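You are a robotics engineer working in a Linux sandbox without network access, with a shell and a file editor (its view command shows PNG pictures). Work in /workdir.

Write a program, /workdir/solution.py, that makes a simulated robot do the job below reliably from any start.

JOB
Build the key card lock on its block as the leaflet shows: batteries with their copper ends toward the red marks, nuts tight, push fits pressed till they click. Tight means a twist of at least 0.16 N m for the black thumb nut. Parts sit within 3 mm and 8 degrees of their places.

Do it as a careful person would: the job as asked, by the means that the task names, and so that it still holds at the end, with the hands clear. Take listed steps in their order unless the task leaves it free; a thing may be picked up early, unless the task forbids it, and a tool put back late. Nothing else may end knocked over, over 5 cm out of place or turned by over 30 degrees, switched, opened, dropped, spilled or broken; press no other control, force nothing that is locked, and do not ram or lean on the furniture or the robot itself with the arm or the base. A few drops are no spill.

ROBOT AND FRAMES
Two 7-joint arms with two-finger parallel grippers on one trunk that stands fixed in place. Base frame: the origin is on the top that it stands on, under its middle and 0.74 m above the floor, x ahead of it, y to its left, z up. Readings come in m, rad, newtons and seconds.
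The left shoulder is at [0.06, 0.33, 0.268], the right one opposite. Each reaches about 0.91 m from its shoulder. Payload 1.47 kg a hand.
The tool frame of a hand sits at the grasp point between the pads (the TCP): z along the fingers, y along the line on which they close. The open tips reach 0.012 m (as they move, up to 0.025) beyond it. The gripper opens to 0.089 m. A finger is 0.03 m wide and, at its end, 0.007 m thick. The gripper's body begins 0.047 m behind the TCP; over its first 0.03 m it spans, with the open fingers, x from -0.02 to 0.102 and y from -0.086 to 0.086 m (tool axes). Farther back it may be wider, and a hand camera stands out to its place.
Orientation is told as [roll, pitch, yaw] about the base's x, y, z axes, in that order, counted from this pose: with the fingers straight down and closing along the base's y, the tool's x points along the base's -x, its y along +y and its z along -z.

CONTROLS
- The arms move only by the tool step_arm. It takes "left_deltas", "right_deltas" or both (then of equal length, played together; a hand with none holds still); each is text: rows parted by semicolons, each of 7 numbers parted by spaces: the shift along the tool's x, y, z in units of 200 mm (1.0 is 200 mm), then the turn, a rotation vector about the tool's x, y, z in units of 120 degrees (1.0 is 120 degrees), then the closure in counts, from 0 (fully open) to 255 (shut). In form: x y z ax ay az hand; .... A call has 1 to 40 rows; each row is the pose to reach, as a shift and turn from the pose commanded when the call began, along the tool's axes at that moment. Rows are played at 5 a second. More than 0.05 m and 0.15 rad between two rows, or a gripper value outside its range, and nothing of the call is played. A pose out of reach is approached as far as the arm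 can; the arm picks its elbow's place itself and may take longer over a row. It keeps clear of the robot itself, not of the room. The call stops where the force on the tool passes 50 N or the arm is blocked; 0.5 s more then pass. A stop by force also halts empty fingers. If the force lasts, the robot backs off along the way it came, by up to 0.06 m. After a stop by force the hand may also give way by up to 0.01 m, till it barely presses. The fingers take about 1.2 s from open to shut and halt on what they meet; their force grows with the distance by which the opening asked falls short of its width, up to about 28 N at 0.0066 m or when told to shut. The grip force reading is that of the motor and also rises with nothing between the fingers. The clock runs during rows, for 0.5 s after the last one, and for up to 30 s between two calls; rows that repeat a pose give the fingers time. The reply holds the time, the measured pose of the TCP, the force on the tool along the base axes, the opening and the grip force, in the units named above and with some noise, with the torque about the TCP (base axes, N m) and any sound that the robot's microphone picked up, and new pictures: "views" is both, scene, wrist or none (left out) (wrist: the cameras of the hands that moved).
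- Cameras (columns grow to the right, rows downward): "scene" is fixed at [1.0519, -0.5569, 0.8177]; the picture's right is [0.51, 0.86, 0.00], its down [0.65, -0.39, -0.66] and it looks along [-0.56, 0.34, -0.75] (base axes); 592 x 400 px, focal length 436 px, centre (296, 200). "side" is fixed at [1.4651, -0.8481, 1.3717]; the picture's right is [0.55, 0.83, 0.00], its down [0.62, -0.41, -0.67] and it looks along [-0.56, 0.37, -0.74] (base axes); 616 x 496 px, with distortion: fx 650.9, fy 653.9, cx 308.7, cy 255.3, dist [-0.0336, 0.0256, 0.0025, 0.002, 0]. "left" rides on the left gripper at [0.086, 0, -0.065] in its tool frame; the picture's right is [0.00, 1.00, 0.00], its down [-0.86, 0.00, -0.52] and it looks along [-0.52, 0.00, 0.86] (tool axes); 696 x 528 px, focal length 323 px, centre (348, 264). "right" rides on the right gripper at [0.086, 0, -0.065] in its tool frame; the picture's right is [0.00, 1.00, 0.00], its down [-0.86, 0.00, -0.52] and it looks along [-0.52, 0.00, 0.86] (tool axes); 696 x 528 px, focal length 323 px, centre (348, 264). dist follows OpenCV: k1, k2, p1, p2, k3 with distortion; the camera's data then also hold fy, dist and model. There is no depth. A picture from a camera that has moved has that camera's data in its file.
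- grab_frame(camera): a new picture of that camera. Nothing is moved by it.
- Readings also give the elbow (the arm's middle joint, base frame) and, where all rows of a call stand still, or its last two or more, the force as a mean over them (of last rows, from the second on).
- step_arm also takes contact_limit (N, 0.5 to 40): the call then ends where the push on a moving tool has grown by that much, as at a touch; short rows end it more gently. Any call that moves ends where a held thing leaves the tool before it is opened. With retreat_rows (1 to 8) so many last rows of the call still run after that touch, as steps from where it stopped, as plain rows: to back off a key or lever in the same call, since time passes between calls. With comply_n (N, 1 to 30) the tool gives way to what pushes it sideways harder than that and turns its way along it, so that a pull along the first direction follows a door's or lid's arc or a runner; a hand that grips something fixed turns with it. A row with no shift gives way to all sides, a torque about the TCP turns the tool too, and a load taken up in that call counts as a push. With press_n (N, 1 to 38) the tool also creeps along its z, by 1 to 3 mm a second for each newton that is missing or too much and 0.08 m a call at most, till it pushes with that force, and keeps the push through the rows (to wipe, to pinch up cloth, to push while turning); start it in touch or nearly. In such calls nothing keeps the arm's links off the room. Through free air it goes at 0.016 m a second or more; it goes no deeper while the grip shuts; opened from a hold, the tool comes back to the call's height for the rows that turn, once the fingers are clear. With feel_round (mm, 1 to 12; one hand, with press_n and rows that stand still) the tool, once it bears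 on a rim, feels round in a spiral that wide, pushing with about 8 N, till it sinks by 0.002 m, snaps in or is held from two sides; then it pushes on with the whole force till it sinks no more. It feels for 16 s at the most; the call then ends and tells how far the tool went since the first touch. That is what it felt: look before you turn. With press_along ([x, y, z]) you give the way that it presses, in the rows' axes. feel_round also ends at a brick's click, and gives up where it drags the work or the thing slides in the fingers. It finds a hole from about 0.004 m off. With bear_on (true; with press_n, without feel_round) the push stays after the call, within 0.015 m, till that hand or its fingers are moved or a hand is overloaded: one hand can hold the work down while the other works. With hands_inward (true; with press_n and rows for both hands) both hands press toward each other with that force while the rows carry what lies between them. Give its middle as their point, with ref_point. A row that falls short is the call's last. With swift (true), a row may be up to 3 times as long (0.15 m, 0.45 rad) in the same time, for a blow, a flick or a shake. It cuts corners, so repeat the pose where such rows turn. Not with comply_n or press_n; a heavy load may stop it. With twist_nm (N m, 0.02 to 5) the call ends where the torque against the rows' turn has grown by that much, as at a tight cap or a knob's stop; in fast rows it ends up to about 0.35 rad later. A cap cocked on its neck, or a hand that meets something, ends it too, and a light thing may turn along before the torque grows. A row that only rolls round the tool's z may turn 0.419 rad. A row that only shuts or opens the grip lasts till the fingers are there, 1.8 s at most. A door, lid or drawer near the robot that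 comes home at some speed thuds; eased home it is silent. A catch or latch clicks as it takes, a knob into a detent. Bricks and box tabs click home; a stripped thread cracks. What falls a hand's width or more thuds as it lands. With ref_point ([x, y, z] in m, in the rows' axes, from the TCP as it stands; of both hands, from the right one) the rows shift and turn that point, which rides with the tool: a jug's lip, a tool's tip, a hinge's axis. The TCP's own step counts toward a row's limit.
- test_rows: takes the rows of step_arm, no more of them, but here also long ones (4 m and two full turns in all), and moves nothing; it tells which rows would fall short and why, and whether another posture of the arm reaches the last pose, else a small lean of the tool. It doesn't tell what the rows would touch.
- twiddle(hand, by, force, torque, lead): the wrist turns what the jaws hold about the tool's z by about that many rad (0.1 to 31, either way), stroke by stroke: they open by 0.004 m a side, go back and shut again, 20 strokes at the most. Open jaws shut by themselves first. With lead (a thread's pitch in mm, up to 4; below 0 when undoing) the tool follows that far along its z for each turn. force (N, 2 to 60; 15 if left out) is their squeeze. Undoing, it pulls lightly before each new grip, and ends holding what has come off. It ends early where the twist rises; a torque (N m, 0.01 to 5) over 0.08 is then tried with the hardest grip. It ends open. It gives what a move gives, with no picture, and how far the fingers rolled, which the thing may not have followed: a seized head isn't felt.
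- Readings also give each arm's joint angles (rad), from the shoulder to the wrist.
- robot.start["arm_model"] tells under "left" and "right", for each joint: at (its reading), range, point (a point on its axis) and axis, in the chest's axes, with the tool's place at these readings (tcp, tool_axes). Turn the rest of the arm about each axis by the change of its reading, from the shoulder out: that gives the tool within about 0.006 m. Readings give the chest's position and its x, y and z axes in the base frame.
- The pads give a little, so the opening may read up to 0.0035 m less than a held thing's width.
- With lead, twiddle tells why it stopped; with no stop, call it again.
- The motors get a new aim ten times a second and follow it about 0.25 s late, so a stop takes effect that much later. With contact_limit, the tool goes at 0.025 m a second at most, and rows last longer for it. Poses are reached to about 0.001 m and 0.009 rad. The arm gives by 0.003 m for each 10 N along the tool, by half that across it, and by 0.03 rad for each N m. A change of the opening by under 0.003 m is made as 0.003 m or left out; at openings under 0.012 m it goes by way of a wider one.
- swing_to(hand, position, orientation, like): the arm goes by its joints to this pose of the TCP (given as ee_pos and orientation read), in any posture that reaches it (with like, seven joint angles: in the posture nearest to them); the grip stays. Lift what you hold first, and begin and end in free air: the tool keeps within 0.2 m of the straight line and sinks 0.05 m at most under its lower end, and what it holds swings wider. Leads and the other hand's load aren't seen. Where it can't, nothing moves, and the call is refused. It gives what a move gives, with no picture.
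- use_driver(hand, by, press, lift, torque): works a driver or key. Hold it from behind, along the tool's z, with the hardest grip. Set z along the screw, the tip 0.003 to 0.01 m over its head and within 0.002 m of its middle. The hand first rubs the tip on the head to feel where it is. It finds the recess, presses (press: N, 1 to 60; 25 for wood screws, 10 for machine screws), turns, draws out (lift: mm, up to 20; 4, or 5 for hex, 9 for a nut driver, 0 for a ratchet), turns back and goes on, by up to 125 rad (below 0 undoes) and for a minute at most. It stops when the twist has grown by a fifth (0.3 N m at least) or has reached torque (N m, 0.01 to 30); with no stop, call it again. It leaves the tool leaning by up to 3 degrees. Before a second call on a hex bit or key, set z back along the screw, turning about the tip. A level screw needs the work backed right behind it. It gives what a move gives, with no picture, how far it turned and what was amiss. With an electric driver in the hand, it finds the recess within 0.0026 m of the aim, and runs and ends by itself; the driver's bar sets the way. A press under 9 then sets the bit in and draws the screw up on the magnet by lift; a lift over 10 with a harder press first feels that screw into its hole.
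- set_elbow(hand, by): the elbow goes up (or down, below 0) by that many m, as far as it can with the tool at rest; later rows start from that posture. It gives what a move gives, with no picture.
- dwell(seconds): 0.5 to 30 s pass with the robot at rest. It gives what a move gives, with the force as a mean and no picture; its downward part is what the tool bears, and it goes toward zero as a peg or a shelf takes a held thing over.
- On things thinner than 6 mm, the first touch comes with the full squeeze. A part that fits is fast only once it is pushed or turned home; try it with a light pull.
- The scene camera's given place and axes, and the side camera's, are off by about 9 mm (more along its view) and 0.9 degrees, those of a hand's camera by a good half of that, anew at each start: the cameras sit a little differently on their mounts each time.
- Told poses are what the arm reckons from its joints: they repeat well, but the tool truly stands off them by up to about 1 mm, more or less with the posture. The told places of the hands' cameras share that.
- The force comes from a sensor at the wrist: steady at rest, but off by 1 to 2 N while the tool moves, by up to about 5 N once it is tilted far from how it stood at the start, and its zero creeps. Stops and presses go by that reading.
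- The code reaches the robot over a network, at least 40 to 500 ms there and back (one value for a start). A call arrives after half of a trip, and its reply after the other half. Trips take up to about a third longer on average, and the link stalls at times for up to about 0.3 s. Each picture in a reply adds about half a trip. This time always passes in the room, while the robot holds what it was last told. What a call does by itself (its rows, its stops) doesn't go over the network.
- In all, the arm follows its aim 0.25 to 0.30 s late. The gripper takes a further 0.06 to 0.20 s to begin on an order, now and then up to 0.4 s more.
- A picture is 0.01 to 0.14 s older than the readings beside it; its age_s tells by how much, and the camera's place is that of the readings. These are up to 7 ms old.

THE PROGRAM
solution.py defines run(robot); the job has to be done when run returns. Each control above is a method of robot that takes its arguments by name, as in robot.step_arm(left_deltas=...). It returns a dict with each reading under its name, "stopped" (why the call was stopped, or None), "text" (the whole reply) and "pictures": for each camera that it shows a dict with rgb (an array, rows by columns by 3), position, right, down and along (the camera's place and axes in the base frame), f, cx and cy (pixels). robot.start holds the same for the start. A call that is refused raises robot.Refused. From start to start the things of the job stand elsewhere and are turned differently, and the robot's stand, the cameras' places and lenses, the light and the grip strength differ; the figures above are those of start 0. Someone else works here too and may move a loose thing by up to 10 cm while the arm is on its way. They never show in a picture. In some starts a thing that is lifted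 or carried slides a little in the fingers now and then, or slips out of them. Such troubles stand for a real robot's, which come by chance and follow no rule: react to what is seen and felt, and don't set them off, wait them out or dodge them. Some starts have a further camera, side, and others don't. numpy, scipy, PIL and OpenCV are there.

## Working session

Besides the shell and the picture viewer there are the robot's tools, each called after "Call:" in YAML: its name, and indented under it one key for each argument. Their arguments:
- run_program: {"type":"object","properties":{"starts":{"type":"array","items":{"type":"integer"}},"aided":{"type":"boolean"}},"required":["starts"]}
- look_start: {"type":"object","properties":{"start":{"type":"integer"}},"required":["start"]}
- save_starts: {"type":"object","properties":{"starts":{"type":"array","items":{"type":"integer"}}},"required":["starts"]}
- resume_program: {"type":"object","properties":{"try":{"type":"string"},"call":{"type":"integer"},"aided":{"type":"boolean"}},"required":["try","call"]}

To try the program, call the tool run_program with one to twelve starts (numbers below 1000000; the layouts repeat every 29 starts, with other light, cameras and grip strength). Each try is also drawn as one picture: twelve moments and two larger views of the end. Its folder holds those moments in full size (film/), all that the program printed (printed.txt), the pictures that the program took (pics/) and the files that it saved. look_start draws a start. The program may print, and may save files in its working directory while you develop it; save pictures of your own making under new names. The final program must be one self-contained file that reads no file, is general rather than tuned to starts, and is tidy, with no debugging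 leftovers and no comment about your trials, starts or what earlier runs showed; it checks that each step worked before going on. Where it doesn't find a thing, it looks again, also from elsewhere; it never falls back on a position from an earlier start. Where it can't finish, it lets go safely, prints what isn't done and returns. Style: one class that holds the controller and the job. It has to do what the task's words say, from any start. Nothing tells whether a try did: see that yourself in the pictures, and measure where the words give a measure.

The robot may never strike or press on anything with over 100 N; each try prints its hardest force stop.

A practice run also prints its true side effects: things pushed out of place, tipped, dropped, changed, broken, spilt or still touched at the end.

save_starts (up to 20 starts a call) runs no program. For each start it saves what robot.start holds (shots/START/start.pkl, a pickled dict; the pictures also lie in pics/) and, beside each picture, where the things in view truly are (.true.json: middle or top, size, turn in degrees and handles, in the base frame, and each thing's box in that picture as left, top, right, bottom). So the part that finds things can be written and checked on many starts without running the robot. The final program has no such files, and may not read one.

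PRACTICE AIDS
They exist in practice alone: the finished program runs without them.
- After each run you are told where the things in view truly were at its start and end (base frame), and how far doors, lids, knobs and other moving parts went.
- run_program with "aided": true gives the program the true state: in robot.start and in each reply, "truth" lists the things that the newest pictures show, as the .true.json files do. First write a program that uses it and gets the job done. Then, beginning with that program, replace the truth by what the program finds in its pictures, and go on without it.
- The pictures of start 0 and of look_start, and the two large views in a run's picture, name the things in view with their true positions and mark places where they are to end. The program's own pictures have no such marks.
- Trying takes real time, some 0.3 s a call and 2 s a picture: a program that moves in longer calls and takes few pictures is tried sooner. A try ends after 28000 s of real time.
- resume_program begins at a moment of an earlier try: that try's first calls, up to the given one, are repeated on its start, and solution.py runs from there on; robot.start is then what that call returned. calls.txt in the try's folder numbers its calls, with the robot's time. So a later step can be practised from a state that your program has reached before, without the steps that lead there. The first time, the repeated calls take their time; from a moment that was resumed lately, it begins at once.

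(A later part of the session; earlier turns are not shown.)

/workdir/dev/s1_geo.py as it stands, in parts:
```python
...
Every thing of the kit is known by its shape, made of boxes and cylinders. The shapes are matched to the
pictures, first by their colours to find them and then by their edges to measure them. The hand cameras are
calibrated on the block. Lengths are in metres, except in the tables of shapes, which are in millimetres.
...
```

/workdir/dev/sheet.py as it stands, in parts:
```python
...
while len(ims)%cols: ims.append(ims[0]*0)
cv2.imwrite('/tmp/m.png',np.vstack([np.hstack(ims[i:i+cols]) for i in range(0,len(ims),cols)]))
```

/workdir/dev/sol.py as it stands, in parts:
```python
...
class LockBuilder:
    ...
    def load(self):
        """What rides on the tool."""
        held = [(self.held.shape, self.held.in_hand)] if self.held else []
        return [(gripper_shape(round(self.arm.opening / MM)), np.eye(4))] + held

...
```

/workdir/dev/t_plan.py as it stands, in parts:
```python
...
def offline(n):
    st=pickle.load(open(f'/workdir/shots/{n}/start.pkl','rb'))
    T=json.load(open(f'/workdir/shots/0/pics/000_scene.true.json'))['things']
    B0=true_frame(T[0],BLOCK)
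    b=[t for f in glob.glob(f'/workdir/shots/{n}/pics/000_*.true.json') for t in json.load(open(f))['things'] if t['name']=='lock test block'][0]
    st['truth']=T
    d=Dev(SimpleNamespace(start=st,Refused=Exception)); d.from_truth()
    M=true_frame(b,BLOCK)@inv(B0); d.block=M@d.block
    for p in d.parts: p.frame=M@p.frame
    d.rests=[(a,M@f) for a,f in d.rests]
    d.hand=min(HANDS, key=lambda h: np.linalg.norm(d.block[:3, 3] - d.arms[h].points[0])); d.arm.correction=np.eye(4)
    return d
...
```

View /workdir/start0/pics/000_side.png

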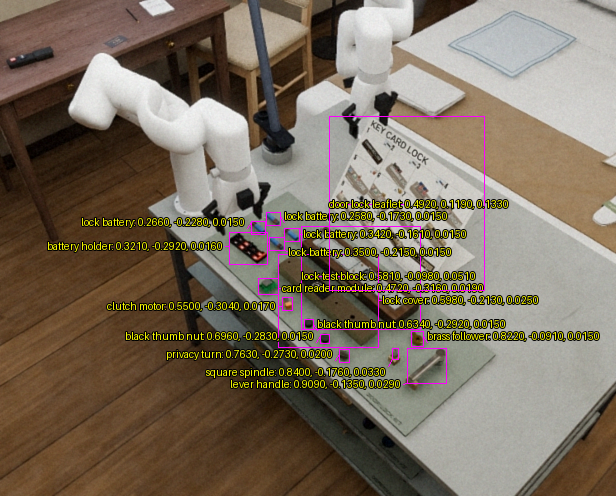

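```bash
cd /workdir && cat runs/017_start0/dev.txt | cut -c1-260; ls runs/017_start0 | head -30
```

```text
    6 calibrate_camera block moved (4.04 2.15 -5.30 | -0.52 -0.17 -0.06) share 0.77 at (582.18 -99.02 2.70 | -0.51 -0.21 8.44)
    8 calibrate_camera block moved (-0.92 2.79 -5.18 | 0.08 -0.41 -0.13) share 0.86 at (583.43 -96.63 2.82 | 0.11 -0.40 8.37)
    10 calibrate_camera block moved (-0.60 -2.05 -5.54 | 0.59 0.10 -0.01) share 0.73 at (580.71 -95.12 2.46 | 0.58 0.14 8.49)
    12 calibrate_camera block moved (5.38 -1.60 -5.05 | 0.21 0.36 0.45) share 0.89 at (579.05 -97.59 2.95 | 0.19 0.37 8.45)
CAL right (0.43 3.25 -3.92 | -0.24 0.25 0.15) block (581.38 -97.16 8.00 | 0.00 0.00 8.44)
CHECKPOINT cal call 12
PLAN holder right cost 0.75 lean 0/0 x-axis [ 1.  0. -0.] tip [-0.    0.    5.25] 0.0 s at 29 s
    15 measure_loose holder moved (0.17 0.10 0.00 | 0.00 0.00 -0.53) share 0.91 at (-285.99 -154.39 0.00 | 0.00 0.00 4.03)
    taken w 39.2 27.6 q [-0.49 -0.46  0.77  2.94  0.56  0.62 -0.46]
    21 measure_held holder moved (-0.62 -0.00 -0.00 | -0.00 0.48 0.00) share 0.78 at (-78.08 0.05 58.50 | 0.06 0.60 0.25)
    TRUE holder off my belief by [ 0.71 -0.54  0.6 ] yaw 1 tilt 0 [0.067, 0.083]
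    21 measure_block block moved (0.14 0.21 0.10 | -0.01 -0.01 -0.01) share 0.85 at (581.49 -96.94 8.10 | -0.01 -0.01 8.43)
    [23 step_arm] stopped in row 4 (right hand): TOUCH
    touch (-0.64 -0.12 2.10 | -0.17 0.32 -0.20) F [-2.4  0.6  0.1] M [0.01 0.04 0.  ] w 38.8
    press 12 (-0.62 -0.47 0.30 | -0.11 -0.03 -0.20) F [-0.5  0.4 11.7] M [0.01 0.22 0.  ] w 38.8
    [25 step_arm] heard: snap
    press 21 (-0.94 -0.20 -0.70 | -0.11 -0.31 -0.32) F [-1.4 -0.2 20.7] M [-0.01  0.22 -0.02] w 38.8
    press 1 (-0.94 -0.18 -0.70 | -0.11 -0.48 -0.32) F [2.2 1.1 1.4] M [ 0.14  0.18 -0.03] w 38.8
    30 measure_block block moved (0.01 0.21 0.06 | -0.00 -0.02 0.01) share 0.87 at (581.47 -96.73 8.06 | -0.00 -0.02 8.44)
    30 measure_seated holder moved (-0.36 -0.03 0.00 | 0.00 -0.00 -0.24) share 0.86 at (-77.56 -0.03 43.70 | 0.00 -0.00 -0.24)
    TRUE holder off my belief by [ 0.13 -0.89 -0.63] yaw -0 tilt 0 [0.051, 0.067]
PLAN battery right cost 1.83 lean 0/0 x-axis [ 1. -0. -0.] tip [ 0.   -0.    3.75] 0.2 s at 62 s
    32 measure_loose battery moved (-0.20 -0.28 0.00 | 0.00 0.00 0.25) share 0.85 at (-245.23 -28.26 0.03 | 0.03 -0.01 179.81)
    taken w 13.6 28.1 q [-1.21  0.85  1.66  2.65 -1.1   0.99 -1.96]
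    38 measure_held battery moved (1.08 0.00 0.00 | 0.00 -0.58 0.00) share 0.47 at (-104.26 -8.95 71.48 | 0.12 -0.68 0.30)
    TRUE battery off my belief by [-0.63  0.14 -1.5 ] yaw 1 tilt 15 [0.076, 0.093]
    38 measure_block block moved (0.86 -0.15 0.26 | -0.01 -0.00 -0.02) share 0.92 at (582.34 -96.75 8.26 | -0.01 -0.00 8.42)
    [40 step_arm] stopped in row 6 (right hand): TOUCH
    touch (-0.65 0.15 7.44 | 0.12 0.00 -0.25) F [ 0.6  0.  -0.1] M [ 0.    0.07 -0.01] w 13.6
    [44 step_arm] stopped in row 5 (right hand): TOUCH
    touch tip [-105.96   -9.08   66.28] F [0.1 0.  0.4] M [0.   0.03 0.  ] w 0.0
    [45 step_arm] heard: snap
    press 12 tip [-105.75   -8.95   60.48] F [-0.3 -0.2  9.5] M [-0.02  0.08 -0.01] w 0.0
    press 1 tip [-107.1    -9.61   60.88] F [ 0.3 -0.6  0.8] M [ 0.02 -0.02  0.  ] w 0.0
    49 measure_block block moved (-0.25 0.11 0.39 | -0.00 0.00 0.02) share 0.89 at (582.08 -96.68 8.39 | -0.00 0.00 8.44)
    49 measure_seated battery moved (-0.28 0.19 -0.00 | -0.00 -0.00 -0.25) share 0.89 at (-106.23 -8.86 47.40 | -0.00 -0.00 -0.25)
    TRUE battery off my belief by [-0.54 -0.91 -0.8 ] yaw -0 tilt 11 [0.054, 0.07]
PLAN battery right cost 0.94 lean 0/0 x-axis [ 1.  0. -0.] tip [ 0.   -0.    3.75] 0.2 s at 99 s
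    51 measure_loose battery moved (-0.12 0.33 0.00 | 0.00 0.00 0.72) share 0.88 at (-246.37 -82.75 -0.41 | 0.00 -0.00 0.28)
    taken w 13.6 28.0 q [-0.54 -0.29  1.    2.78  0.46  0.57 -0.1 ]
    57 measure_held battery moved (-0.45 0.00 0.00 | 0.00 0.08 -0.00) share 0.36 at (-49.13 -9.38 71.31 | 0.00 0.08 0.13)
    TRUE battery off my belief by [-0.38  0.14  0.3 ] yaw 1 tilt 14 [0.078, 0.095]
    57 measure_block block moved (-0.60 -0.14 0.28 | -0.01 -0.02 0.01) share 0.86 at (581.51 -96.90 8.28 | -0.01 -0.02 8.45)
    [59 step_arm] stopped in row 7 (right hand): TOUCH
    touch (-0.63 0.21 4.84 | 0.01 0.14 0.12) F [-0.2 -0.4 -0.5] M [0.   0.02 0.01] w 13.6
    [63 step_arm] stopped in row 6 (right hand): TOUCH
    touch tip [-48.69  -8.52  65.58] F [-0.1 -0.2 -0.2] M [ 0.03 -0.01  0.  ] w 0.0
    [64 step_arm] heard: snap
    press 12 tip [-47.95  -8.49  60.68] F [-2.2 -1.7 12.4] M [-0.07  0.1   0.01] w 0.0
    press 1 tip [-50.69 -10.14  60.88] F [0.  0.1 0.8] M [-0.01  0.    0.  ] w 0.0
    68 measure_block block moved (-0.09 -0.03 0.07 | -0.00 -0.01 0.01) share 0.87 at (581.43 -96.94 8.07 | -0.00 -0.01 8.46)
    68 measure_seated battery moved (-0.39 -0.08 -0.00 | -0.00 -0.00 0.43) share 0.86 at (-49.24 -9.13 47.40 | -0.00 -0.00 0.43)
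    TRUE battery off my belief by [-0.28 -0.77 -0.46] yaw 1 tilt 21 [0.053, 0.071]
PLAN battery right cost 0.93 lean 0/0 x-axis [1. 0. 0.] tip [ 0.   -0.    3.75] 0.2 s at 126 s
    70 measure_loose battery moved (-0.45 -0.14 0.00 | 0.00 0.00 0.70) share 0.87 at (-330.76 -27.11 -0.01 | 0.00 0.01 0.24)
    taken w 13.6 28.0 q [-0.   -0.54  0.85  2.96  0.67  0.67  0.07]
    76 measure_held battery moved (-0.38 -0.00 -0.00 | -0.00 -0.19 0.00) share 0.48 at (-106.05 9.27 70.85 | 0.00 -0.18 0.05)
    TRUE battery off my belief by [ 0.26 -0.74  0.1 ] yaw 1 tilt 16 [0.077, 0.095]
    76 measure_block block moved (0.74 0.32 0.11 | -0.01 0.00 -0.01) share 0.93 at (582.12 -96.52 8.11 | -0.01 0.00 8.46)
    [78 step_arm] stopped in row 6 (right hand): TOUCH
    touch (-0.55 0.55 6.19 | 0.12 0.11 0.11) F [-1.4  1.2 -1. ] M [-0.01  0.07 -0.01] w 13.6
    [82 step_arm] stopped in row 5 (right hand): TOUCH
    touch tip [-106.33    9.1    66.93] F [0.1 0.3 0. ] M [-0.04  0.02 -0.01] w 0.0
    [83 step_arm] heard: snap
    press 12 tip [-105.97    8.71   60.63] F [-0.8 -0.7  9.6] M [-0.04  0.03 -0.01] w 0.0
    press 1 tip [-107.95    7.75   60.73] F [-0.2  0.1  0.7] M [0.01 0.02 0.  ] w 0.0
    87 measure_block block moved (0.30 -0.18 0.32 | -0.01 0.02 0.01) share 0.84 at (582.44 -96.65 8.32 | -0.01 0.02 8.47)
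    87 measure_seated battery moved (-0.44 0.15 0.00 | 0.00 0.00 -0.13) share 0.84 at (-106.39 9.20 47.40 | 0.00 0.00 -0.13)
    TRUE battery off my belief by [-1.08 -0.64 -0.76] yaw -0 tilt 19 [0.053, 0.071]
PLAN battery right cost 3.57 lean 7/7 x-axis [0.99 0.   0.13] tip [ 0.2  -0.    5.51] 0.2 s at 154 s
    89 measure_loose battery moved (-0.26 -0.08 0.00 | 0.00 0.00 0.36) share 0.91 at (-331.05 -82.52 -0.46 | -0.04 -0.01 179.88)
    taken w 13.6 27.6 q [ 0.19 -0.4   0.29  2.94  0.23  0.73 -3.02]
    95 measure_held battery moved (-0.41 -0.00 -0.05 | 0.00 0.12 -0.00) share 0.46 at (-49.14 8.98 71.72 | 0.01 -0.19 -0.09)
    TRUE battery off my belief by [-0.03 -0.07 -0.12] yaw -0 tilt 15 [0.078, 0.096]
    95 measure_block block moved (-1.01 -0.02 0.26 | -0.00 -0.01 -0.05) share 0.91 at (581.44 -96.83 8.26 | -0.00 -0.01 8.42)
    [97 step_arm] stopped in row 7 (right hand): TOUCH
    touch (0.60 0.14 7.07 | -0.11 -0.28 -0.05) F [-0.4 -0.3  0.2] M [ 0.03 -0.03 -0.01] w 13.6
    [101 step_arm] stopped in row 6 (right hand): TOUCH
    touch tip [-48.61   8.78  66.89] F [-0.1  0.  -0.1] M [ 0.   -0.02 -0.01] w 0.0
    [102 step_arm] heard: snap
    press 12 tip [-47.82   9.24  60.79] F [-1.6 -1.4 10.8] M [-0.02  0.09 -0.01] w 0.0
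    press 1 tip [-50.06   7.89  60.89] F [-0.3 -0.3  0.8] M [-0.02  0.02 -0.01] w 0.0
    106 measure_block block moved (0.05 -0.01 -0.03 | 0.00 -0.02 0.00) share 0.87 at (581.49 -96.83 7.97 | 0.00 -0.02 8.42)
    106 measure_seated battery moved (-0.37 0.02 0.00 | -0.00 0.00 -0.06) share 0.84 at (-49.22 9.07 47.40 | 0.00 0.00 -0.06)
    TRUE battery off my belief by [ 0.3  -0.99 -0.35] yaw -0 tilt 8 [0.054, 0.07]
PLAN reader right cost 0.02 lean 0/0 x-axis [ 1.  0. -0.] tip [ 3.   0.  13.1] 0.0 s at 191 s
    108 measure_loose reader moved (-0.19 -0.08 0.00 | 0.00 0.00 0.45) share 0.82 at (-139.72 -200.19 0.09 | -0.00 0.02 0.03)
    taken w 22.0 27.4 q [-0.33  0.11  0.37  2.44 -0.07  0.61 -0.06]
    114 measure_held reader moved (-0.47 -0.00 0.01 | -0.00 0.14 -0.00) share 0.51 at (10.09 0.15 61.52 | 0.17 -0.06 0.21)
    TRUE reader off my belief by [-0.52 -0.68  0.16] yaw 1 tilt 0 [0.071, 0.09]
    114 measure_block block moved (-0.03 -0.25 0.16 | -0.00 -0.03 0.04) share 0.85 at (581.50 -97.09 8.16 | 0.00 -0.03 8.46)
    [116 step_arm] stopped in row 5 (right hand): TOUCH
    touch (-0.58 0.26 6.43 | 0.17 0.05 0.16) F [-0.1  0.  -0.6] M [-0.01 -0.02 -0.01] w 22.0
    press 12 (-0.26 0.52 4.51 | 0.12 -0.35 0.17) F [-0.1 -0.1  9.8] M [ 0.   -0.05 -0.01] w 22.0
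    press 21 (-0.85 0.36 2.79 | 0.29 -0.75 0.28) F [-2.4 -1.4 19.5] M [ 0.13 -0.02 -0.01] w 22.0
    press 30 (-1.50 -0.13 -0.00 | -0.11 -0.58 0.16) F [-0.6 -0.3 28.3] M [ 0.11  0.04 -0.06] w 22.0
    press 38 (-1.31 -0.13 -0.12 | -0.11 -0.86 0.16) F [ 0.8  0.4 37.4] M [-0.05  0.21 -0.01] w 22.0
    press 1 (-1.72 -0.16 -0.03 | 0.00 -1.04 -0.18) F [1.6 1.  3.3] M [ 0.05  0.17 -0.07] w 22.0
    [125 step_arm] stopped in row 7 (right hand): TOUCH
    touch tip [11.04  0.18 64.77] F [-0.2 -0.3  0.6] M [ 0.    0.04 -0.01] w 0.0
    press 12 tip [10.97  0.17 64.38] F [-0.8 -0.9 11.3] M [-0.03  0.04 -0.01] w 0.0
    press 21 tip [11.06  0.15 64.28] F [ 0.  -0.6 19.3] M [ 0.02 -0.05 -0.02] w 0.0
    [128 step_arm] heard: snap
    press 30 tip [12.64  0.44 62.28] F [-0.8 -0.6 30.5] M [-0.06  0.06 -0.01] w 0.0
    press 1 tip [ 6.53 -1.   62.68] F [1.3 1.3 2.1] M [ 0.06  0.08 -0.01] w 0.0
    132 measure_block block moved (-0.35 0.00 -0.12 | -0.00 -0.00 -0.01) share 0.77 at (581.15 -97.14 7.88 | -0.00 -0.00 8.45)
    132 measure_seated reader moved (0.03 0.21 0.00 | -0.00 -0.00 1.30) share 0.87 at (10.83 0.21 42.20 | 0.00 -0.00 1.30)
    TRUE reader off my belief by [-0.92 -0.54 -0.43] yaw 2 tilt 0 [0.052, 0.071]
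PLAN motor right cost 0.56 lean 0/0 x-axis [ 1.  0. -0.] tip [-0.    0.    6.25] 0.0 s at 234 s
    134 measure_loose motor moved (-0.34 -0.11 0.00 | 0.00 0.00 1.33) share 0.80 at (-60.48 -200.51 0.11 | 0.00 -0.00 70.87)
    taken w 32.0 27.2 q [-0.41  0.36  0.47  2.14 -0.25  0.69 -1.16]
    140 measure_held motor moved (-0.65 0.00 0.00 | 0.00 0.25 -0.00) share 0.49 at (55.87 0.15 60.02 | 0.12 0.36 0.23)
    TRUE motor off my belief by [-0.1 -0.3  0.3] yaw -0 tilt 0 [0.068, 0.086]
    140 measure_block block moved (0.14 -0.40 0.37 | -0.01 -0.02 -0.01) share 0.89 at (581.35 -97.51 8.37 | -0.01 -0.02 8.44)
    [142 step_arm] stopped in row 6 (right hand): TOUCH
    touch (-0.37 0.12 0.21 | 0.12 0.14 0.25) F [-0.3 -0.2  0.5] M [-0.02  0.01  0.  ] w 32.0
    press 12 (-0.33 0.10 0.01 | 0.18 -0.49 0.25) F [-0.6 -0.6 11. ] M [0.01 0.05 0.  ] w 32.0
    press 21 (-0.25 0.27 0.01 | 0.41 -1.18 0.25) F [ 0.6 -0.1 18.9] M [0.03 0.03 0.  ] w 32.0
    [145 step_arm] heard: snap
    press 30 (-0.36 0.03 -1.09 | 0.12 -1.18 0.07) F [-0.6 -0.8 29.2] M [-0.02  0.01 -0.1 ] w 32.0
    press 1 (-0.46 0.04 -1.09 | 0.12 -1.18 -0.04) F [3.2 1.7 1.5] M [-0.02  0.06 -0.02] w 32.0
    150 measure_block block moved (0.04 0.05 0.34 | -0.01 -0.04 0.01) share 0.90 at (581.38 -97.45 8.34 | -0.01 -0.04 8.45)
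    150 measure_seated motor moved (-0.01 0.03 0.00 | -0.00 -0.00 -0.55) share 0.72 at (56.99 0.03 43.50 | -0.00 -0.00 -0.55)
    TRUE motor off my belief by [-0.85 -0.84 -0.69] yaw -0 tilt 0 [0.051, 0.069]
PLAN follower right cost 2.06 lean 30/30 x-axis [0.87 0.   0.5 ] tip [12.39  0.   12.04] 0.1 s at 268 s
    152 measure_loose follower moved (0.34 -0.32 0.00 | 0.00 0.00 0.20) share 0.91 at (244.53 -30.48 -0.53 | 0.00 0.04 -20.25)
    taken w 26.0 28.3 q [ 0.35  1.16  0.    0.88 -0.42  0.69  0.83]
    158 measure_held follower moved (-0.12 -0.00 -0.06 | -0.00 0.10 0.00) share 0.31 at (98.90 0.28 62.12 | 0.16 0.25 -0.19)
    TRUE follower off my belief by [ 0.2  -0.6  -0.12] yaw -0 tilt 0 [0.071, 0.084]
    158 measure_block block moved (-0.13 -0.23 0.33 | -0.01 -0.04 -0.04) share 0.84 at (581.29 -97.70 8.33 | -0.01 -0.04 8.41)
    [160 step_arm] stopped in row 6 (right hand): TOUCH
    touch (0.23 0.46 1.59 | 0.16 0.16 -0.10) F [-0.9 -0.4 -1.2] M [ 0.11 -0.14  0.03] w 26.0
    164 measure_block block moved (-0.04 0.52 0.52 | -0.01 -0.04 -0.01) share 0.88 at (581.17 -97.18 8.52 | -0.00 -0.04 8.40)
    164 measure_seated follower moved (0.58 -0.36 0.00 | 0.00 0.00 0.23) share 0.70 at (99.58 -0.36 43.50 | 0.00 0.00 0.23)
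    TRUE follower off my belief by [-0.19 -0.15 -0.59] yaw 1 tilt 0 [0.051, 0.064]
PLAN spindle right cost 1.11 lean 23/23 x-axis [ 0.92 -0.    0.38] tip [ 9.47  0.   33.83] 0.1 s at 288 s
    166 measure_loose spindle moved (0.51 -0.14 0.00 | 0.00 0.00 0.70) share 0.73 at (244.27 -115.83 -0.68 | 0.01 0.04 0.29)
    taken w 8.0 28.2 q [ 0.08  1.12  0.25  0.87 -0.32  0.78  0.18]
    172 measure_held spindle moved (0.48 0.00 0.12 | 0.00 -0.27 0.00) share 0.52 at (99.11 -0.14 69.34 | -0.15 0.17 0.33)
    TRUE spindle off my belief by [-0.26 -0.21 -0.07] yaw 1 tilt 0 [0.078, 0.129]
    172 measure_block block moved (0.19 -0.35 0.47 | -0.02 -0.03 -0.02) share 0.84 at (581.41 -97.50 8.47 | -0.02 -0.03 8.38)
    [174 step_arm] stopped in row 12 (right hand): TOUCH
    touch (-0.40 -0.14 -1.10 | -0.14 0.16 0.12) F [-0.7  0.1  0.1] M [ 0.02 -0.11 -0.01] w 8.0
    178 measure_block block moved (0.13 0.09 0.62 | -0.01 -0.03 0.05) share 0.90 at (581.52 -97.39 8.62 | -0.01 -0.03 8.43)
    178 measure_seated spindle moved (-0.09 0.12 0.00 | 0.00 0.00 0.46) share 0.81 at (99.49 -0.24 43.50 | 0.00 0.00 0.69)
    TRUE spindle off my belief by [-1.06 -0.82 -1.32] yaw 1 tilt 0 [0.051, 0.102]
PLAN cover right cost 0.00 lean 0/0 x-axis [ 1. -0. -0.] tip [-0.  0. 11.] 0.0 s at 309 s
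    180 measure_loose cover moved (-0.56 -0.16 0.00 | 0.00 0.00 0.10) share 0.69 at (-1.20 -116.94 -0.64 | 0.01 0.03 0.03)
    taken w 58.0 27.8 q [-0.05  0.5   0.29  1.9  -0.2   0.77  0.2 ]
    186 measure_held cover moved (-0.58 0.00 -0.00 | 0.00 0.19 0.00) share 0.56 at (-0.29 -110.01 107.46 | -0.10 0.34 0.02)
    TRUE cover off my belief by [ 0.64  0.1  -0.33] yaw -0 tilt 0 [0.116, 0.15]
    186 measure_block block moved (-0.62 0.32 -0.08 | -0.01 -0.00 0.06) share 0.69 at (580.86 -97.17 7.92 | -0.01 -0.00 8.50)
    [189 step_arm] stopped in row 15 (right hand): TOUCH
    touch (-0.16 0.42 10.47 | 0.19 0.02 -0.10) F [ 0.   0.1 -2.8] M [-0.02  0.   -0.01] w 58.0
    193 measure_block block moved (0.80 -0.10 0.14 | -0.01 -0.03 -0.05) share 0.96 at (581.67 -97.14 8.14 | -0.01 -0.03 8.45)
    193 measure_seated cover moved (-0.21 0.59 0.00 | -0.00 0.00 -0.12) share 0.86 at (-0.21 0.59 40.20 | -0.00 0.00 -0.12)
    TRUE cover off my belief by [-0.4  -0.36 -0.57] yaw -0 tilt 0 [0.048, 0.082]
PLAN nut right cost 0.20 lean 0/0 x-axis [-0.26 -0.97 -0.  ] tip [0.   0.   3.25] 0.2 s at 331 s
    195 measure_loose nut moved (0.48 0.26 0.00 | 0.00 0.00 -0.00) share 0.86 at (24.48 -199.47 -0.20 | 0.01 0.03 4.88)
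    taken w 21.6 28.0 q [ 0.1   0.56 -0.03  1.77  0.02  0.81  1.65]
    201 measure_held nut moved (0.03 0.13 -0.00 | -0.09 0.02 0.00) share 0.42 at (-150.24 -0.20 96.55 | -0.41 0.14 0.30)
    TRUE nut off my belief by [-0.24 -1.49  0.4 ] yaw -4 tilt 0 [0.104, 0.119]
    201 measure_block block moved (-0.82 0.26 0.02 | -0.01 0.00 0.03) share 0.78 at (580.82 -97.01 8.02 | -0.01 0.00 8.48)
    [203 step_arm] stopped in row 7 (right hand): TOUCH
    touch (0.61 0.45 4.88 | 0.10 -0.32 -0.24) F [0.2 0.2 0.9] M [-0.01  0.02 -0.01] w 21.6
    press 4 (0.61 0.45 4.88 | 0.10 -0.32 -0.24) F [-0.3  0.8  4. ] M [-0.03  0.1  -0.01] w 21.6
    [205 twiddle] fingers rolled: 16.232 | strokes: 6
    [206 twiddle] fingers rolled: 15.533 | strokes: 6
    [207 twiddle] fingers rolled: 5.515 | strokes: 5 | stopped: the twist at the wrist rose to the torque asked for
    211 measure_block block moved (0.56 -0.09 0.31 | 0.00 0.01 0.07) share 0.99 at (581.39 -97.02 8.31 | 0.00 0.01 8.54)
    211 measure_seated nut moved (-0.52 0.19 -0.00 | 0.00 -0.00 0.00) share 0.69 at (-149.92 0.19 74.20 | -0.00 -0.00 0.00)
    TRUE nut off my belief by [-0.25 -0.88 -0.53] yaw -11 tilt 0 [0.082, 0.096]
PLAN nut right cost 0.21 lean 0/0 x-axis [-0.5  -0.87 -0.  ] tip [0.   0.   3.25] 0.2 s at 519 s
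    213 measure_loose nut moved (-0.18 0.13 0.00 | 0.00 0.00 -0.00) share 0.85 at (86.43 -200.15 -0.29 | -0.00 -0.01 -0.54)
    taken w 22.0 28.0 q [ 0.17  0.77 -0.13  1.44  0.11  0.95  1.97]
    219 measure_held nut moved (0.24 0.42 0.00 | -0.01 0.01 0.00) share 0.39 at (38.80 0.63 96.60 | -0.32 0.04 -0.03)
    TRUE nut off my belief by [-0.64 -0.88  0.09] yaw 0 tilt 0 [0.105, 0.119]
    219 measure_block block moved (-0.16 -0.72 0.16 | -0.05 -0.00 0.01) share 0.84 at (581.34 -97.75 8.16 | -0.05 -0.01 8.56)
    [221 step_arm] stopped in row 5 (right hand): TOUCH
    touch (0.45 0.10 9.14 | -0.16 -0.01 -0.04) F [ 0.1 -0.1  0.7] M [ 0.02  0.02 -0.01] w 22.0
    press 4 (-0.39 0.40 4.54 | -0.20 0.15 -0.04) F [-1.4 -0.6  3.7] M [0.   0.15 0.02] w 22.0
    [223 twiddle] fingers rolled: 16.581 | strokes: 6
    [224 twiddle] fingers rolled: 15.708 | strokes: 6
    [225 twiddle] fingers rolled: 5.515 | strokes: 4 | stopped: the twist at the wrist rose to the torque asked for
    229 measure_block block moved (-0.29 -0.09 -0.07 | -0.03 0.02 -0.05) share 0.79 at (581.07 -97.88 7.93 | -0.03 0.02 8.50)
    229 measure_seated nut moved (-0.29 0.52 0.00 | 0.00 0.00 0.00) share 0.76 at (38.71 0.52 74.20 | 0.00 0.00 0.00)
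    TRUE nut off my belief by [-0.5  -1.34 -0.12] yaw -7 tilt 0 [0.082, 0.096]
PLAN turn right cost 0.80 lean 7/7 x-axis [ 0.99 -0.    0.13] tip [ 0.72  0.   12.55] 0.1 s at 698 s
    231 measure_loose turn moved (-0.35 0.25 0.00 | 0.00 0.00 1.81) share 0.85 at (154.40 -200.16 0.02 | 0.02 -0.02 31.31)
    taken w 8.0 28.1 q [-0.06  0.93  0.19  1.16 -0.08  0.95 -0.61]
    237 measure_held turn moved (0.17 0.00 0.02 | 0.00 -0.13 -0.00) share 0.70 at (138.13 -0.07 95.23 | 0.03 -0.21 0.07)
    TRUE turn off my belief by [ 0.25 -0.56  0.38] yaw 0 tilt 0 [0.103, 0.126]
    237 measure_block block moved (0.31 -0.21 0.28 | 0.00 -0.04 -0.03) share 0.92 at (581.40 -98.05 8.28 | 0.00 -0.04 8.47)
    [239 step_arm] stopped in row 5 (right hand): TOUCH
    touch (0.64 -0.15 6.55 | -0.00 -0.15 0.10) F [-0.2 -0.3  0. ] M [0.04 0.03 0.  ] w 8.0
    [240 step_arm] heard: snap
    press 12 (-0.50 -0.08 -0.56 | -0.11 0.07 0.08) F [-0.1 -0.6  5.8] M [ 0.06 -0.02  0.01] w 8.0
    press 1 (-0.48 -0.09 -0.56 | -0.11 0.19 0.08) F [-1.8 -0.8  2.4] M [ 0.1  -0.19  0.  ] w 8.0
    245 measure_block block moved (-0.23 -0.01 0.19 | -0.00 -0.03 -0.02) share 0.97 at (581.18 -98.09 8.19 | 0.00 -0.03 8.45)
    245 measure_seated turn moved (0.06 0.29 -0.00 | -0.00 0.00 -1.04) share 0.57 at (138.06 0.29 74.50 | -0.00 0.00 -1.04)
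    TRUE turn off my belief by [-0.72 -0.38 -0.25] yaw 1 tilt 0 [0.083, 0.106]
PLAN lever right cost 3.55 lean 45/45 x-axis [0. 1. 0.] tip [  6.36 -27.    26.64] 0.4 s at 724 s
    247 measure_loose lever moved (0.25 -0.12 0.00 | 0.00 0.00 -0.59) share 0.72 at (320.49 -35.73 -0.34 | 0.00 0.03 -0.04)
    taken w 17.2 27.5 q [ 0.17  1.34  0.19  0.7  -0.55  0.35 -1.12]
    253 measure_held lever moved (0.12 -0.29 -0.12 | -0.25 0.00 -0.25) share 0.56 at (99.55 -0.77 106.14 | -0.30 -0.20 0.40)
    TRUE lever off my belief by [-1.2  -1.58  0.17] yaw 1 tilt 0 [0.115, 0.157]
    253 measure_block block moved (-0.76 -1.59 -0.02 | -0.01 0.00 -0.02) share 0.53 at (580.66 -99.78 7.98 | -0.01 0.00 8.43)
    [255 step_arm] stopped in row 15 (right hand): TOUCH
    touch (0.67 0.41 1.13 | 0.45 -0.11 0.19) F [-1.8  0.  -0.2] M [ 0.18 -0.21  0.01] w 17.2
    press 12 (2.58 1.27 0.37 | 1.54 -1.08 0.29) F [-3.4 -1.4 10.5] M [ 0.36 -0.15  0.02] w 17.2
    [257 step_arm] heard: snap
    press 21 (4.39 -0.19 -0.80 | 1.89 -1.82 0.27) F [-2.  -2.1 19.4] M [ 0.42 -0.34  0.02] w 17.6
    press 1 (1.97 -0.46 -0.73 | 0.91 -1.14 0.01) F [-0.1  1.1  0.8] M [ 0.31 -0.36 -0.02] w 17.2
    262 measure_block block moved (0.18 0.70 -0.02 | -0.05 0.00 0.08) share 0.64 at (580.73 -99.06 7.98 | -0.05 -0.00 8.51)
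    262 measure_seated lever moved (-0.43 -2.55 0.00 | -0.00 -0.00 -0.55) share 0.46 at (99.09 -2.79 74.70 | 0.00 0.00 0.14)
    TRUE lever off my belief by [-0.43 -4.4  -3.92] yaw 1 tilt 5 [0.073, 0.126]
calls.txt
cp_cal.pkl
dev.txt
film
film.png
fits.pkl
log.txt
pics
printed.txt
solution.py
v006.png
v008.png
v010.png
v012.png
v015.png
v021.png
v030.png
v032.png
v038.png
v049.png
v051.png
v057.png
v068.png
v070.png
v076.png
v087.png
v089.png
v095.png
v106.png
v108.png
```

View /workdir/runs/017_start0/film.png

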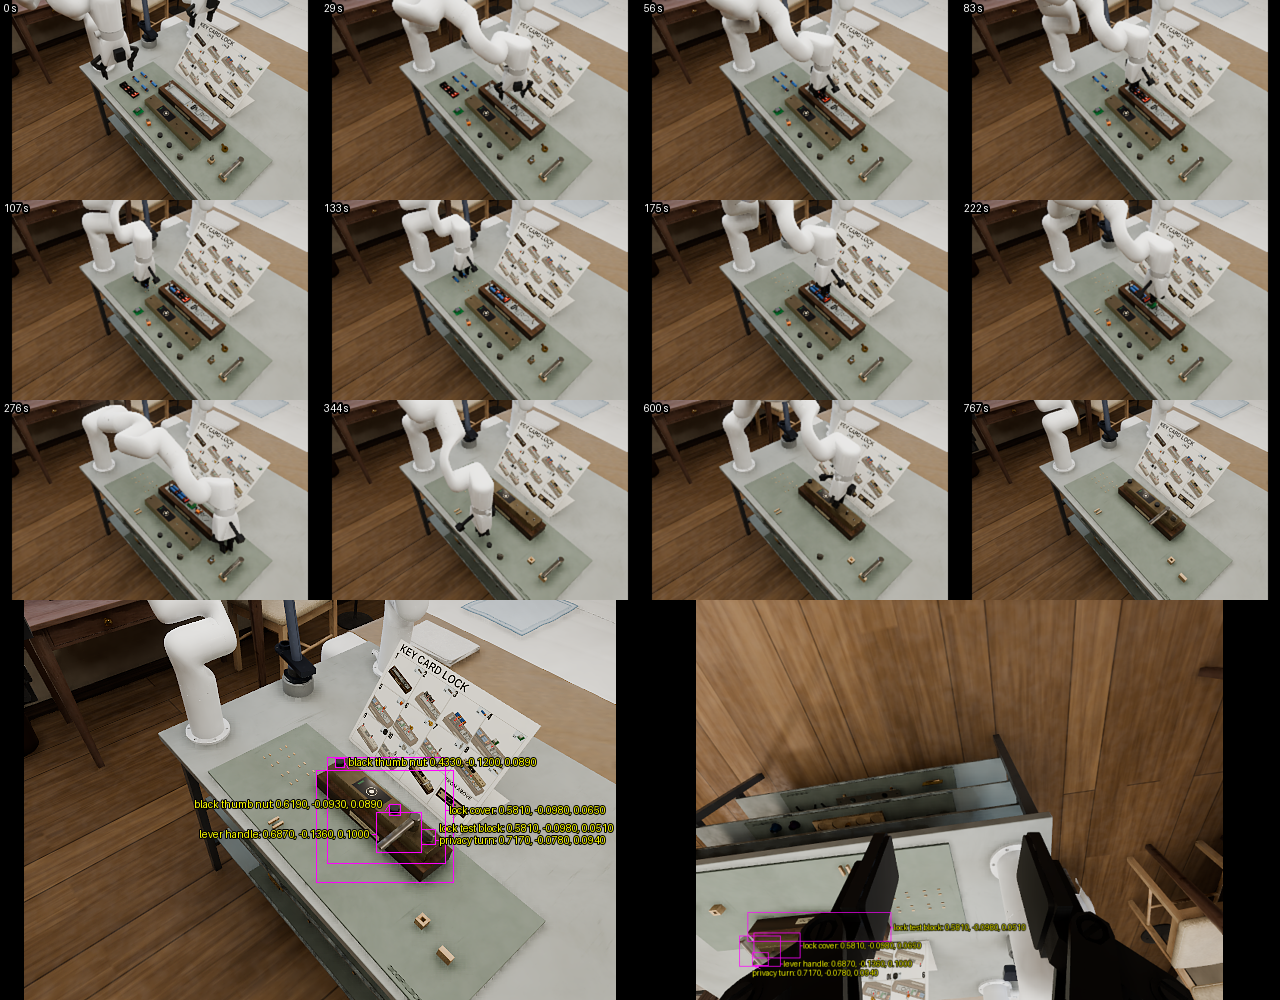

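```bash
cd /workdir/runs/017_start0 && ls -l --time-style=full-iso | awk '{print $7,$9}' | sort | sed -n '1,8p;50,80p'; ls pics | wc -l; python - <<'E'
import pickle
f=open('fits.pkl','rb'); R=[]
while True:
    try: R.append(pickle.load(f))
    except EOFError: break
t=R[-1]['truth']
print(type(t), t.keys() if isinstance(t,dict) else '')
for x in (t['things'] if isinstance(t,dict) else t): print(x)
E
tail -5 calls.txt
```

```text
 
00:00:00.000000000 calls.txt
00:00:00.000000000 film.png
14:48:51.029349747 solution.py
14:48:51.344696828 printed.txt
14:49:10.085178239 v006.png
14:49:15.081178422 v008.png
14:49:19.893178598 v010.png
15:20:20.237246592 v247.png
15:20:42.973247423 v253.png
15:21:29.710090171 pics
15:21:29.793249134 v262.png
15:21:29.833249136 dev.txt
15:21:29.833249136 fits.pkl
15:21:43.377249631 log.txt
15:22:09.401250582 film
100
<class 'list'> 
{'name': 'lock test block', 'centre': [0.581, -0.098, 0.051], 'size': [0.36, 0.096, 0.085], 'yaw': 8.0, 'tilt': 0, 'foot_top_z': [0.008, 0.093]}
{'name': 'brass follower', 'centre': [0.673, -0.085, 0.058], 'size': [0.037, 0.026, 0.013], 'yaw': 10.0, 'tilt': 2, 'foot_top_z': [0.051, 0.065]}
{'name': 'square spindle', 'centre': [0.678, -0.085, 0.077], 'size': [0.017, 0.017, 0.051], 'yaw': 10.0, 'tilt': 5, 'foot_top_z': [0.051, 0.103]}
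{'name': 'lock cover', 'centre': [0.581, -0.098, 0.065], 'size': [0.324, 0.058, 0.034], 'yaw': 8.0, 'tilt': 0, 'foot_top_z': [0.048, 0.082]}
{'name': 'battery holder', 'centre': [0.504, -0.109, 0.059], 'size': [0.118, 0.039, 0.016], 'yaw': 8.0, 'tilt': 0, 'foot_top_z': [0.051, 0.067]}
{'name': 'lock battery', 'centre': [0.475, -0.104, 0.062], 'size': [0.05, 0.014, 0.014], 'yaw': 8.0, 'tilt': 16, 'foot_top_z': [0.053, 0.071]}
{'name': 'lock battery', 'centre': [0.478, -0.122, 0.062], 'size': [0.05, 0.014, 0.014], 'yaw': 8.0, 'tilt': 14, 'foot_top_z': [0.053, 0.071]}
{'name': 'lock battery', 'centre': [0.531, -0.096, 0.062], 'size': [0.05, 0.014, 0.014], 'yaw': 8.0, 'tilt': 10, 'foot_top_z': [0.054, 0.07]}
{'name': 'lock battery', 'centre': [0.534, -0.114, 0.062], 'size': [0.05, 0.014, 0.014], 'yaw': 9.0, 'tilt': 15, 'foot_top_z': [0.053, 0.071]}
{'name': 'card reader module', 'centre': [0.591, -0.097, 0.061], 'size': [0.036, 0.042, 0.019], 'yaw': 10.0, 'tilt': 0, 'foot_top_z': [0.052, 0.071]}
{'name': 'clutch motor', 'centre': [0.637, -0.09, 0.06], 'size': [0.016, 0.032, 0.018], 'yaw': 8.0, 'tilt': 0, 'foot_top_z': [0.051, 0.069]}
{'name': 'black thumb nut', 'centre': [0.433, -0.12, 0.089], 'size': [0.022, 0.022, 0.014], 'yaw': -2.0, 'tilt': 0, 'foot_top_z': [0.082, 0.096]}
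{'name': 'black thumb nut', 'centre': [0.619, -0.093, 0.089], 'size': [0.022, 0.022, 0.014], 'yaw': 2.0, 'tilt': 0, 'foot_top_z': [0.082, 0.096]}
{'name': 'lever handle', 'centre': [0.687, -0.136, 0.1], 'size': [0.024, 0.122, 0.042], 'yaw': 10.0, 'tilt': 5, 'foot_top_z': [0.073, 0.126]}
{'name': 'privacy turn', 'centre': [0.717, -0.078, 0.094], 'size': [0.026, 0.025, 0.023], 'yaw': 9.0, 'tilt': 0, 'foot_top_z': [0.083, 0.106]}
{'name': 'door lock kit board', 'centre': [0.592, -0.172, 0.016], 'size': [0.8, 0.33, 0.032], 'yaw': 8.0, 'tilt': 0, 'foot_top_z': [0.0, 0.032]}
260 754.8 s step_arm
261 756.2 s step_arm
262 756.2 s grab_frame
263 765.0 s step_arm
264 766.9 s step_arm
```

```bash
cd /workdir/runs/017_start0 && python - <<'E'
import os,glob,re
calls={int(l.split()[0]):(float(l.split()[1]),l.split()[3]) for l in open('calls.txt') if l[0].isdigit()}
prev=None
for f in sorted(glob.glob('v*.png')):
    n=int(f[1:4]); t=os.path.getmtime(f)
    if prev: print(n, 'calls',n-prev[0],'real %.0f'%(t-prev[1]),'sim %.1f'%(calls[n][0]-calls[prev[0]][0]))
    prev=(n,t)
E
head -3 calls.txt; ls pics | head -5; nproc; uptime
```

```text
8 calls 2 real 5 sim 4.7
10 calls 2 real 5 sim 4.3
12 calls 2 real 7 sim 4.6
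15 calls 3 real 14 sim 10.6
21 calls 6 real 25 sim 9.8
30 calls 9 real 47 sim 13.0
32 calls 2 real 11 sim 7.6
38 calls 6 real 28 sim 13.6
49 calls 11 real 43 sim 15.3
51 calls 2 real 4 sim 2.5
57 calls 6 real 21 sim 9.1
68 calls 11 real 54 sim 15.7
70 calls 2 real 4 sim 3.3
76 calls 6 real 16 sim 9.7
87 calls 11 real 49 sim 15.3
89 calls 2 real 11 sim 7.3
95 calls 6 real 31 sim 13.9
106 calls 11 real 54 sim 15.4
108 calls 2 real 5 sim 2.7
114 calls 6 real 25 sim 9.2
132 calls 18 real 101 sim 31.6
134 calls 2 real 11 sim 6.9
140 calls 6 real 17 sim 11.2
150 calls 10 real 45 sim 15.3
152 calls 2 real 3 sim 3.1
158 calls 6 real 20 sim 10.4
164 calls 6 real 14 sim 7.1
166 calls 2 real 4 sim 3.1
172 calls 6 real 18 sim 9.1
178 calls 6 real 24 sim 8.6
180 calls 2 real 3 sim 2.5
186 calls 6 real 15 sim 8.3
193 calls 7 real 23 sim 10.7
195 calls 2 real 9 sim 6.9
201 calls 6 real 19 sim 9.4
211 calls 10 real 485 sim 172.5
213 calls 2 real 8 sim 6.8
219 calls 6 real 18 sim 9.0
229 calls 10 real 497 sim 163.4
231 calls 2 real 9 sim 5.3
237 calls 6 real 23 sim 9.2
245 calls 8 real 35 sim 11.2
247 calls 2 real 10 sim 6.8
253 calls 6 real 23 sim 10.1
262 calls 9 real 47 sim 15.0
1 1.0 s step_arm
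2 5.0 s swing_to
3 6.2 s step_arm
000_left.json
000_left.png
000_right.json
000_right.png
000_scene.json
2
 15:23:14 up  3:48,  0 users,  load average: 0.18, 0.10, 0.03
```

```bash
cd /workdir && python - <<'E'
import pickle,cv2,numpy as np,glob
ims=[]
for n in range(29):
    try: st=pickle.load(open(f'shots/{n}/start.pkl','rb'))
    except Exception: continue
    im=st['pictures']['scene']['rgb'].copy()
    im=cv2.resize(im,(370,250),interpolation=cv2.INTER_AREA)
    cv2.putText(im,str(n)+('s' if 'side' in st['pictures'] else ''),(5,22),0,0.8,(255,255,0),2)
    ims.append(im)
while len(ims)%5: ims.append(ims[0]*0)
M=np.vstack([np.hstack(ims[i:i+5]) for i in range(0,len(ims),5)])
cv2.imwrite('/tmp/m.png',M[:,:,::-1]); print(M.shape)
E
```

```text
(1500, 1850, 3)
```

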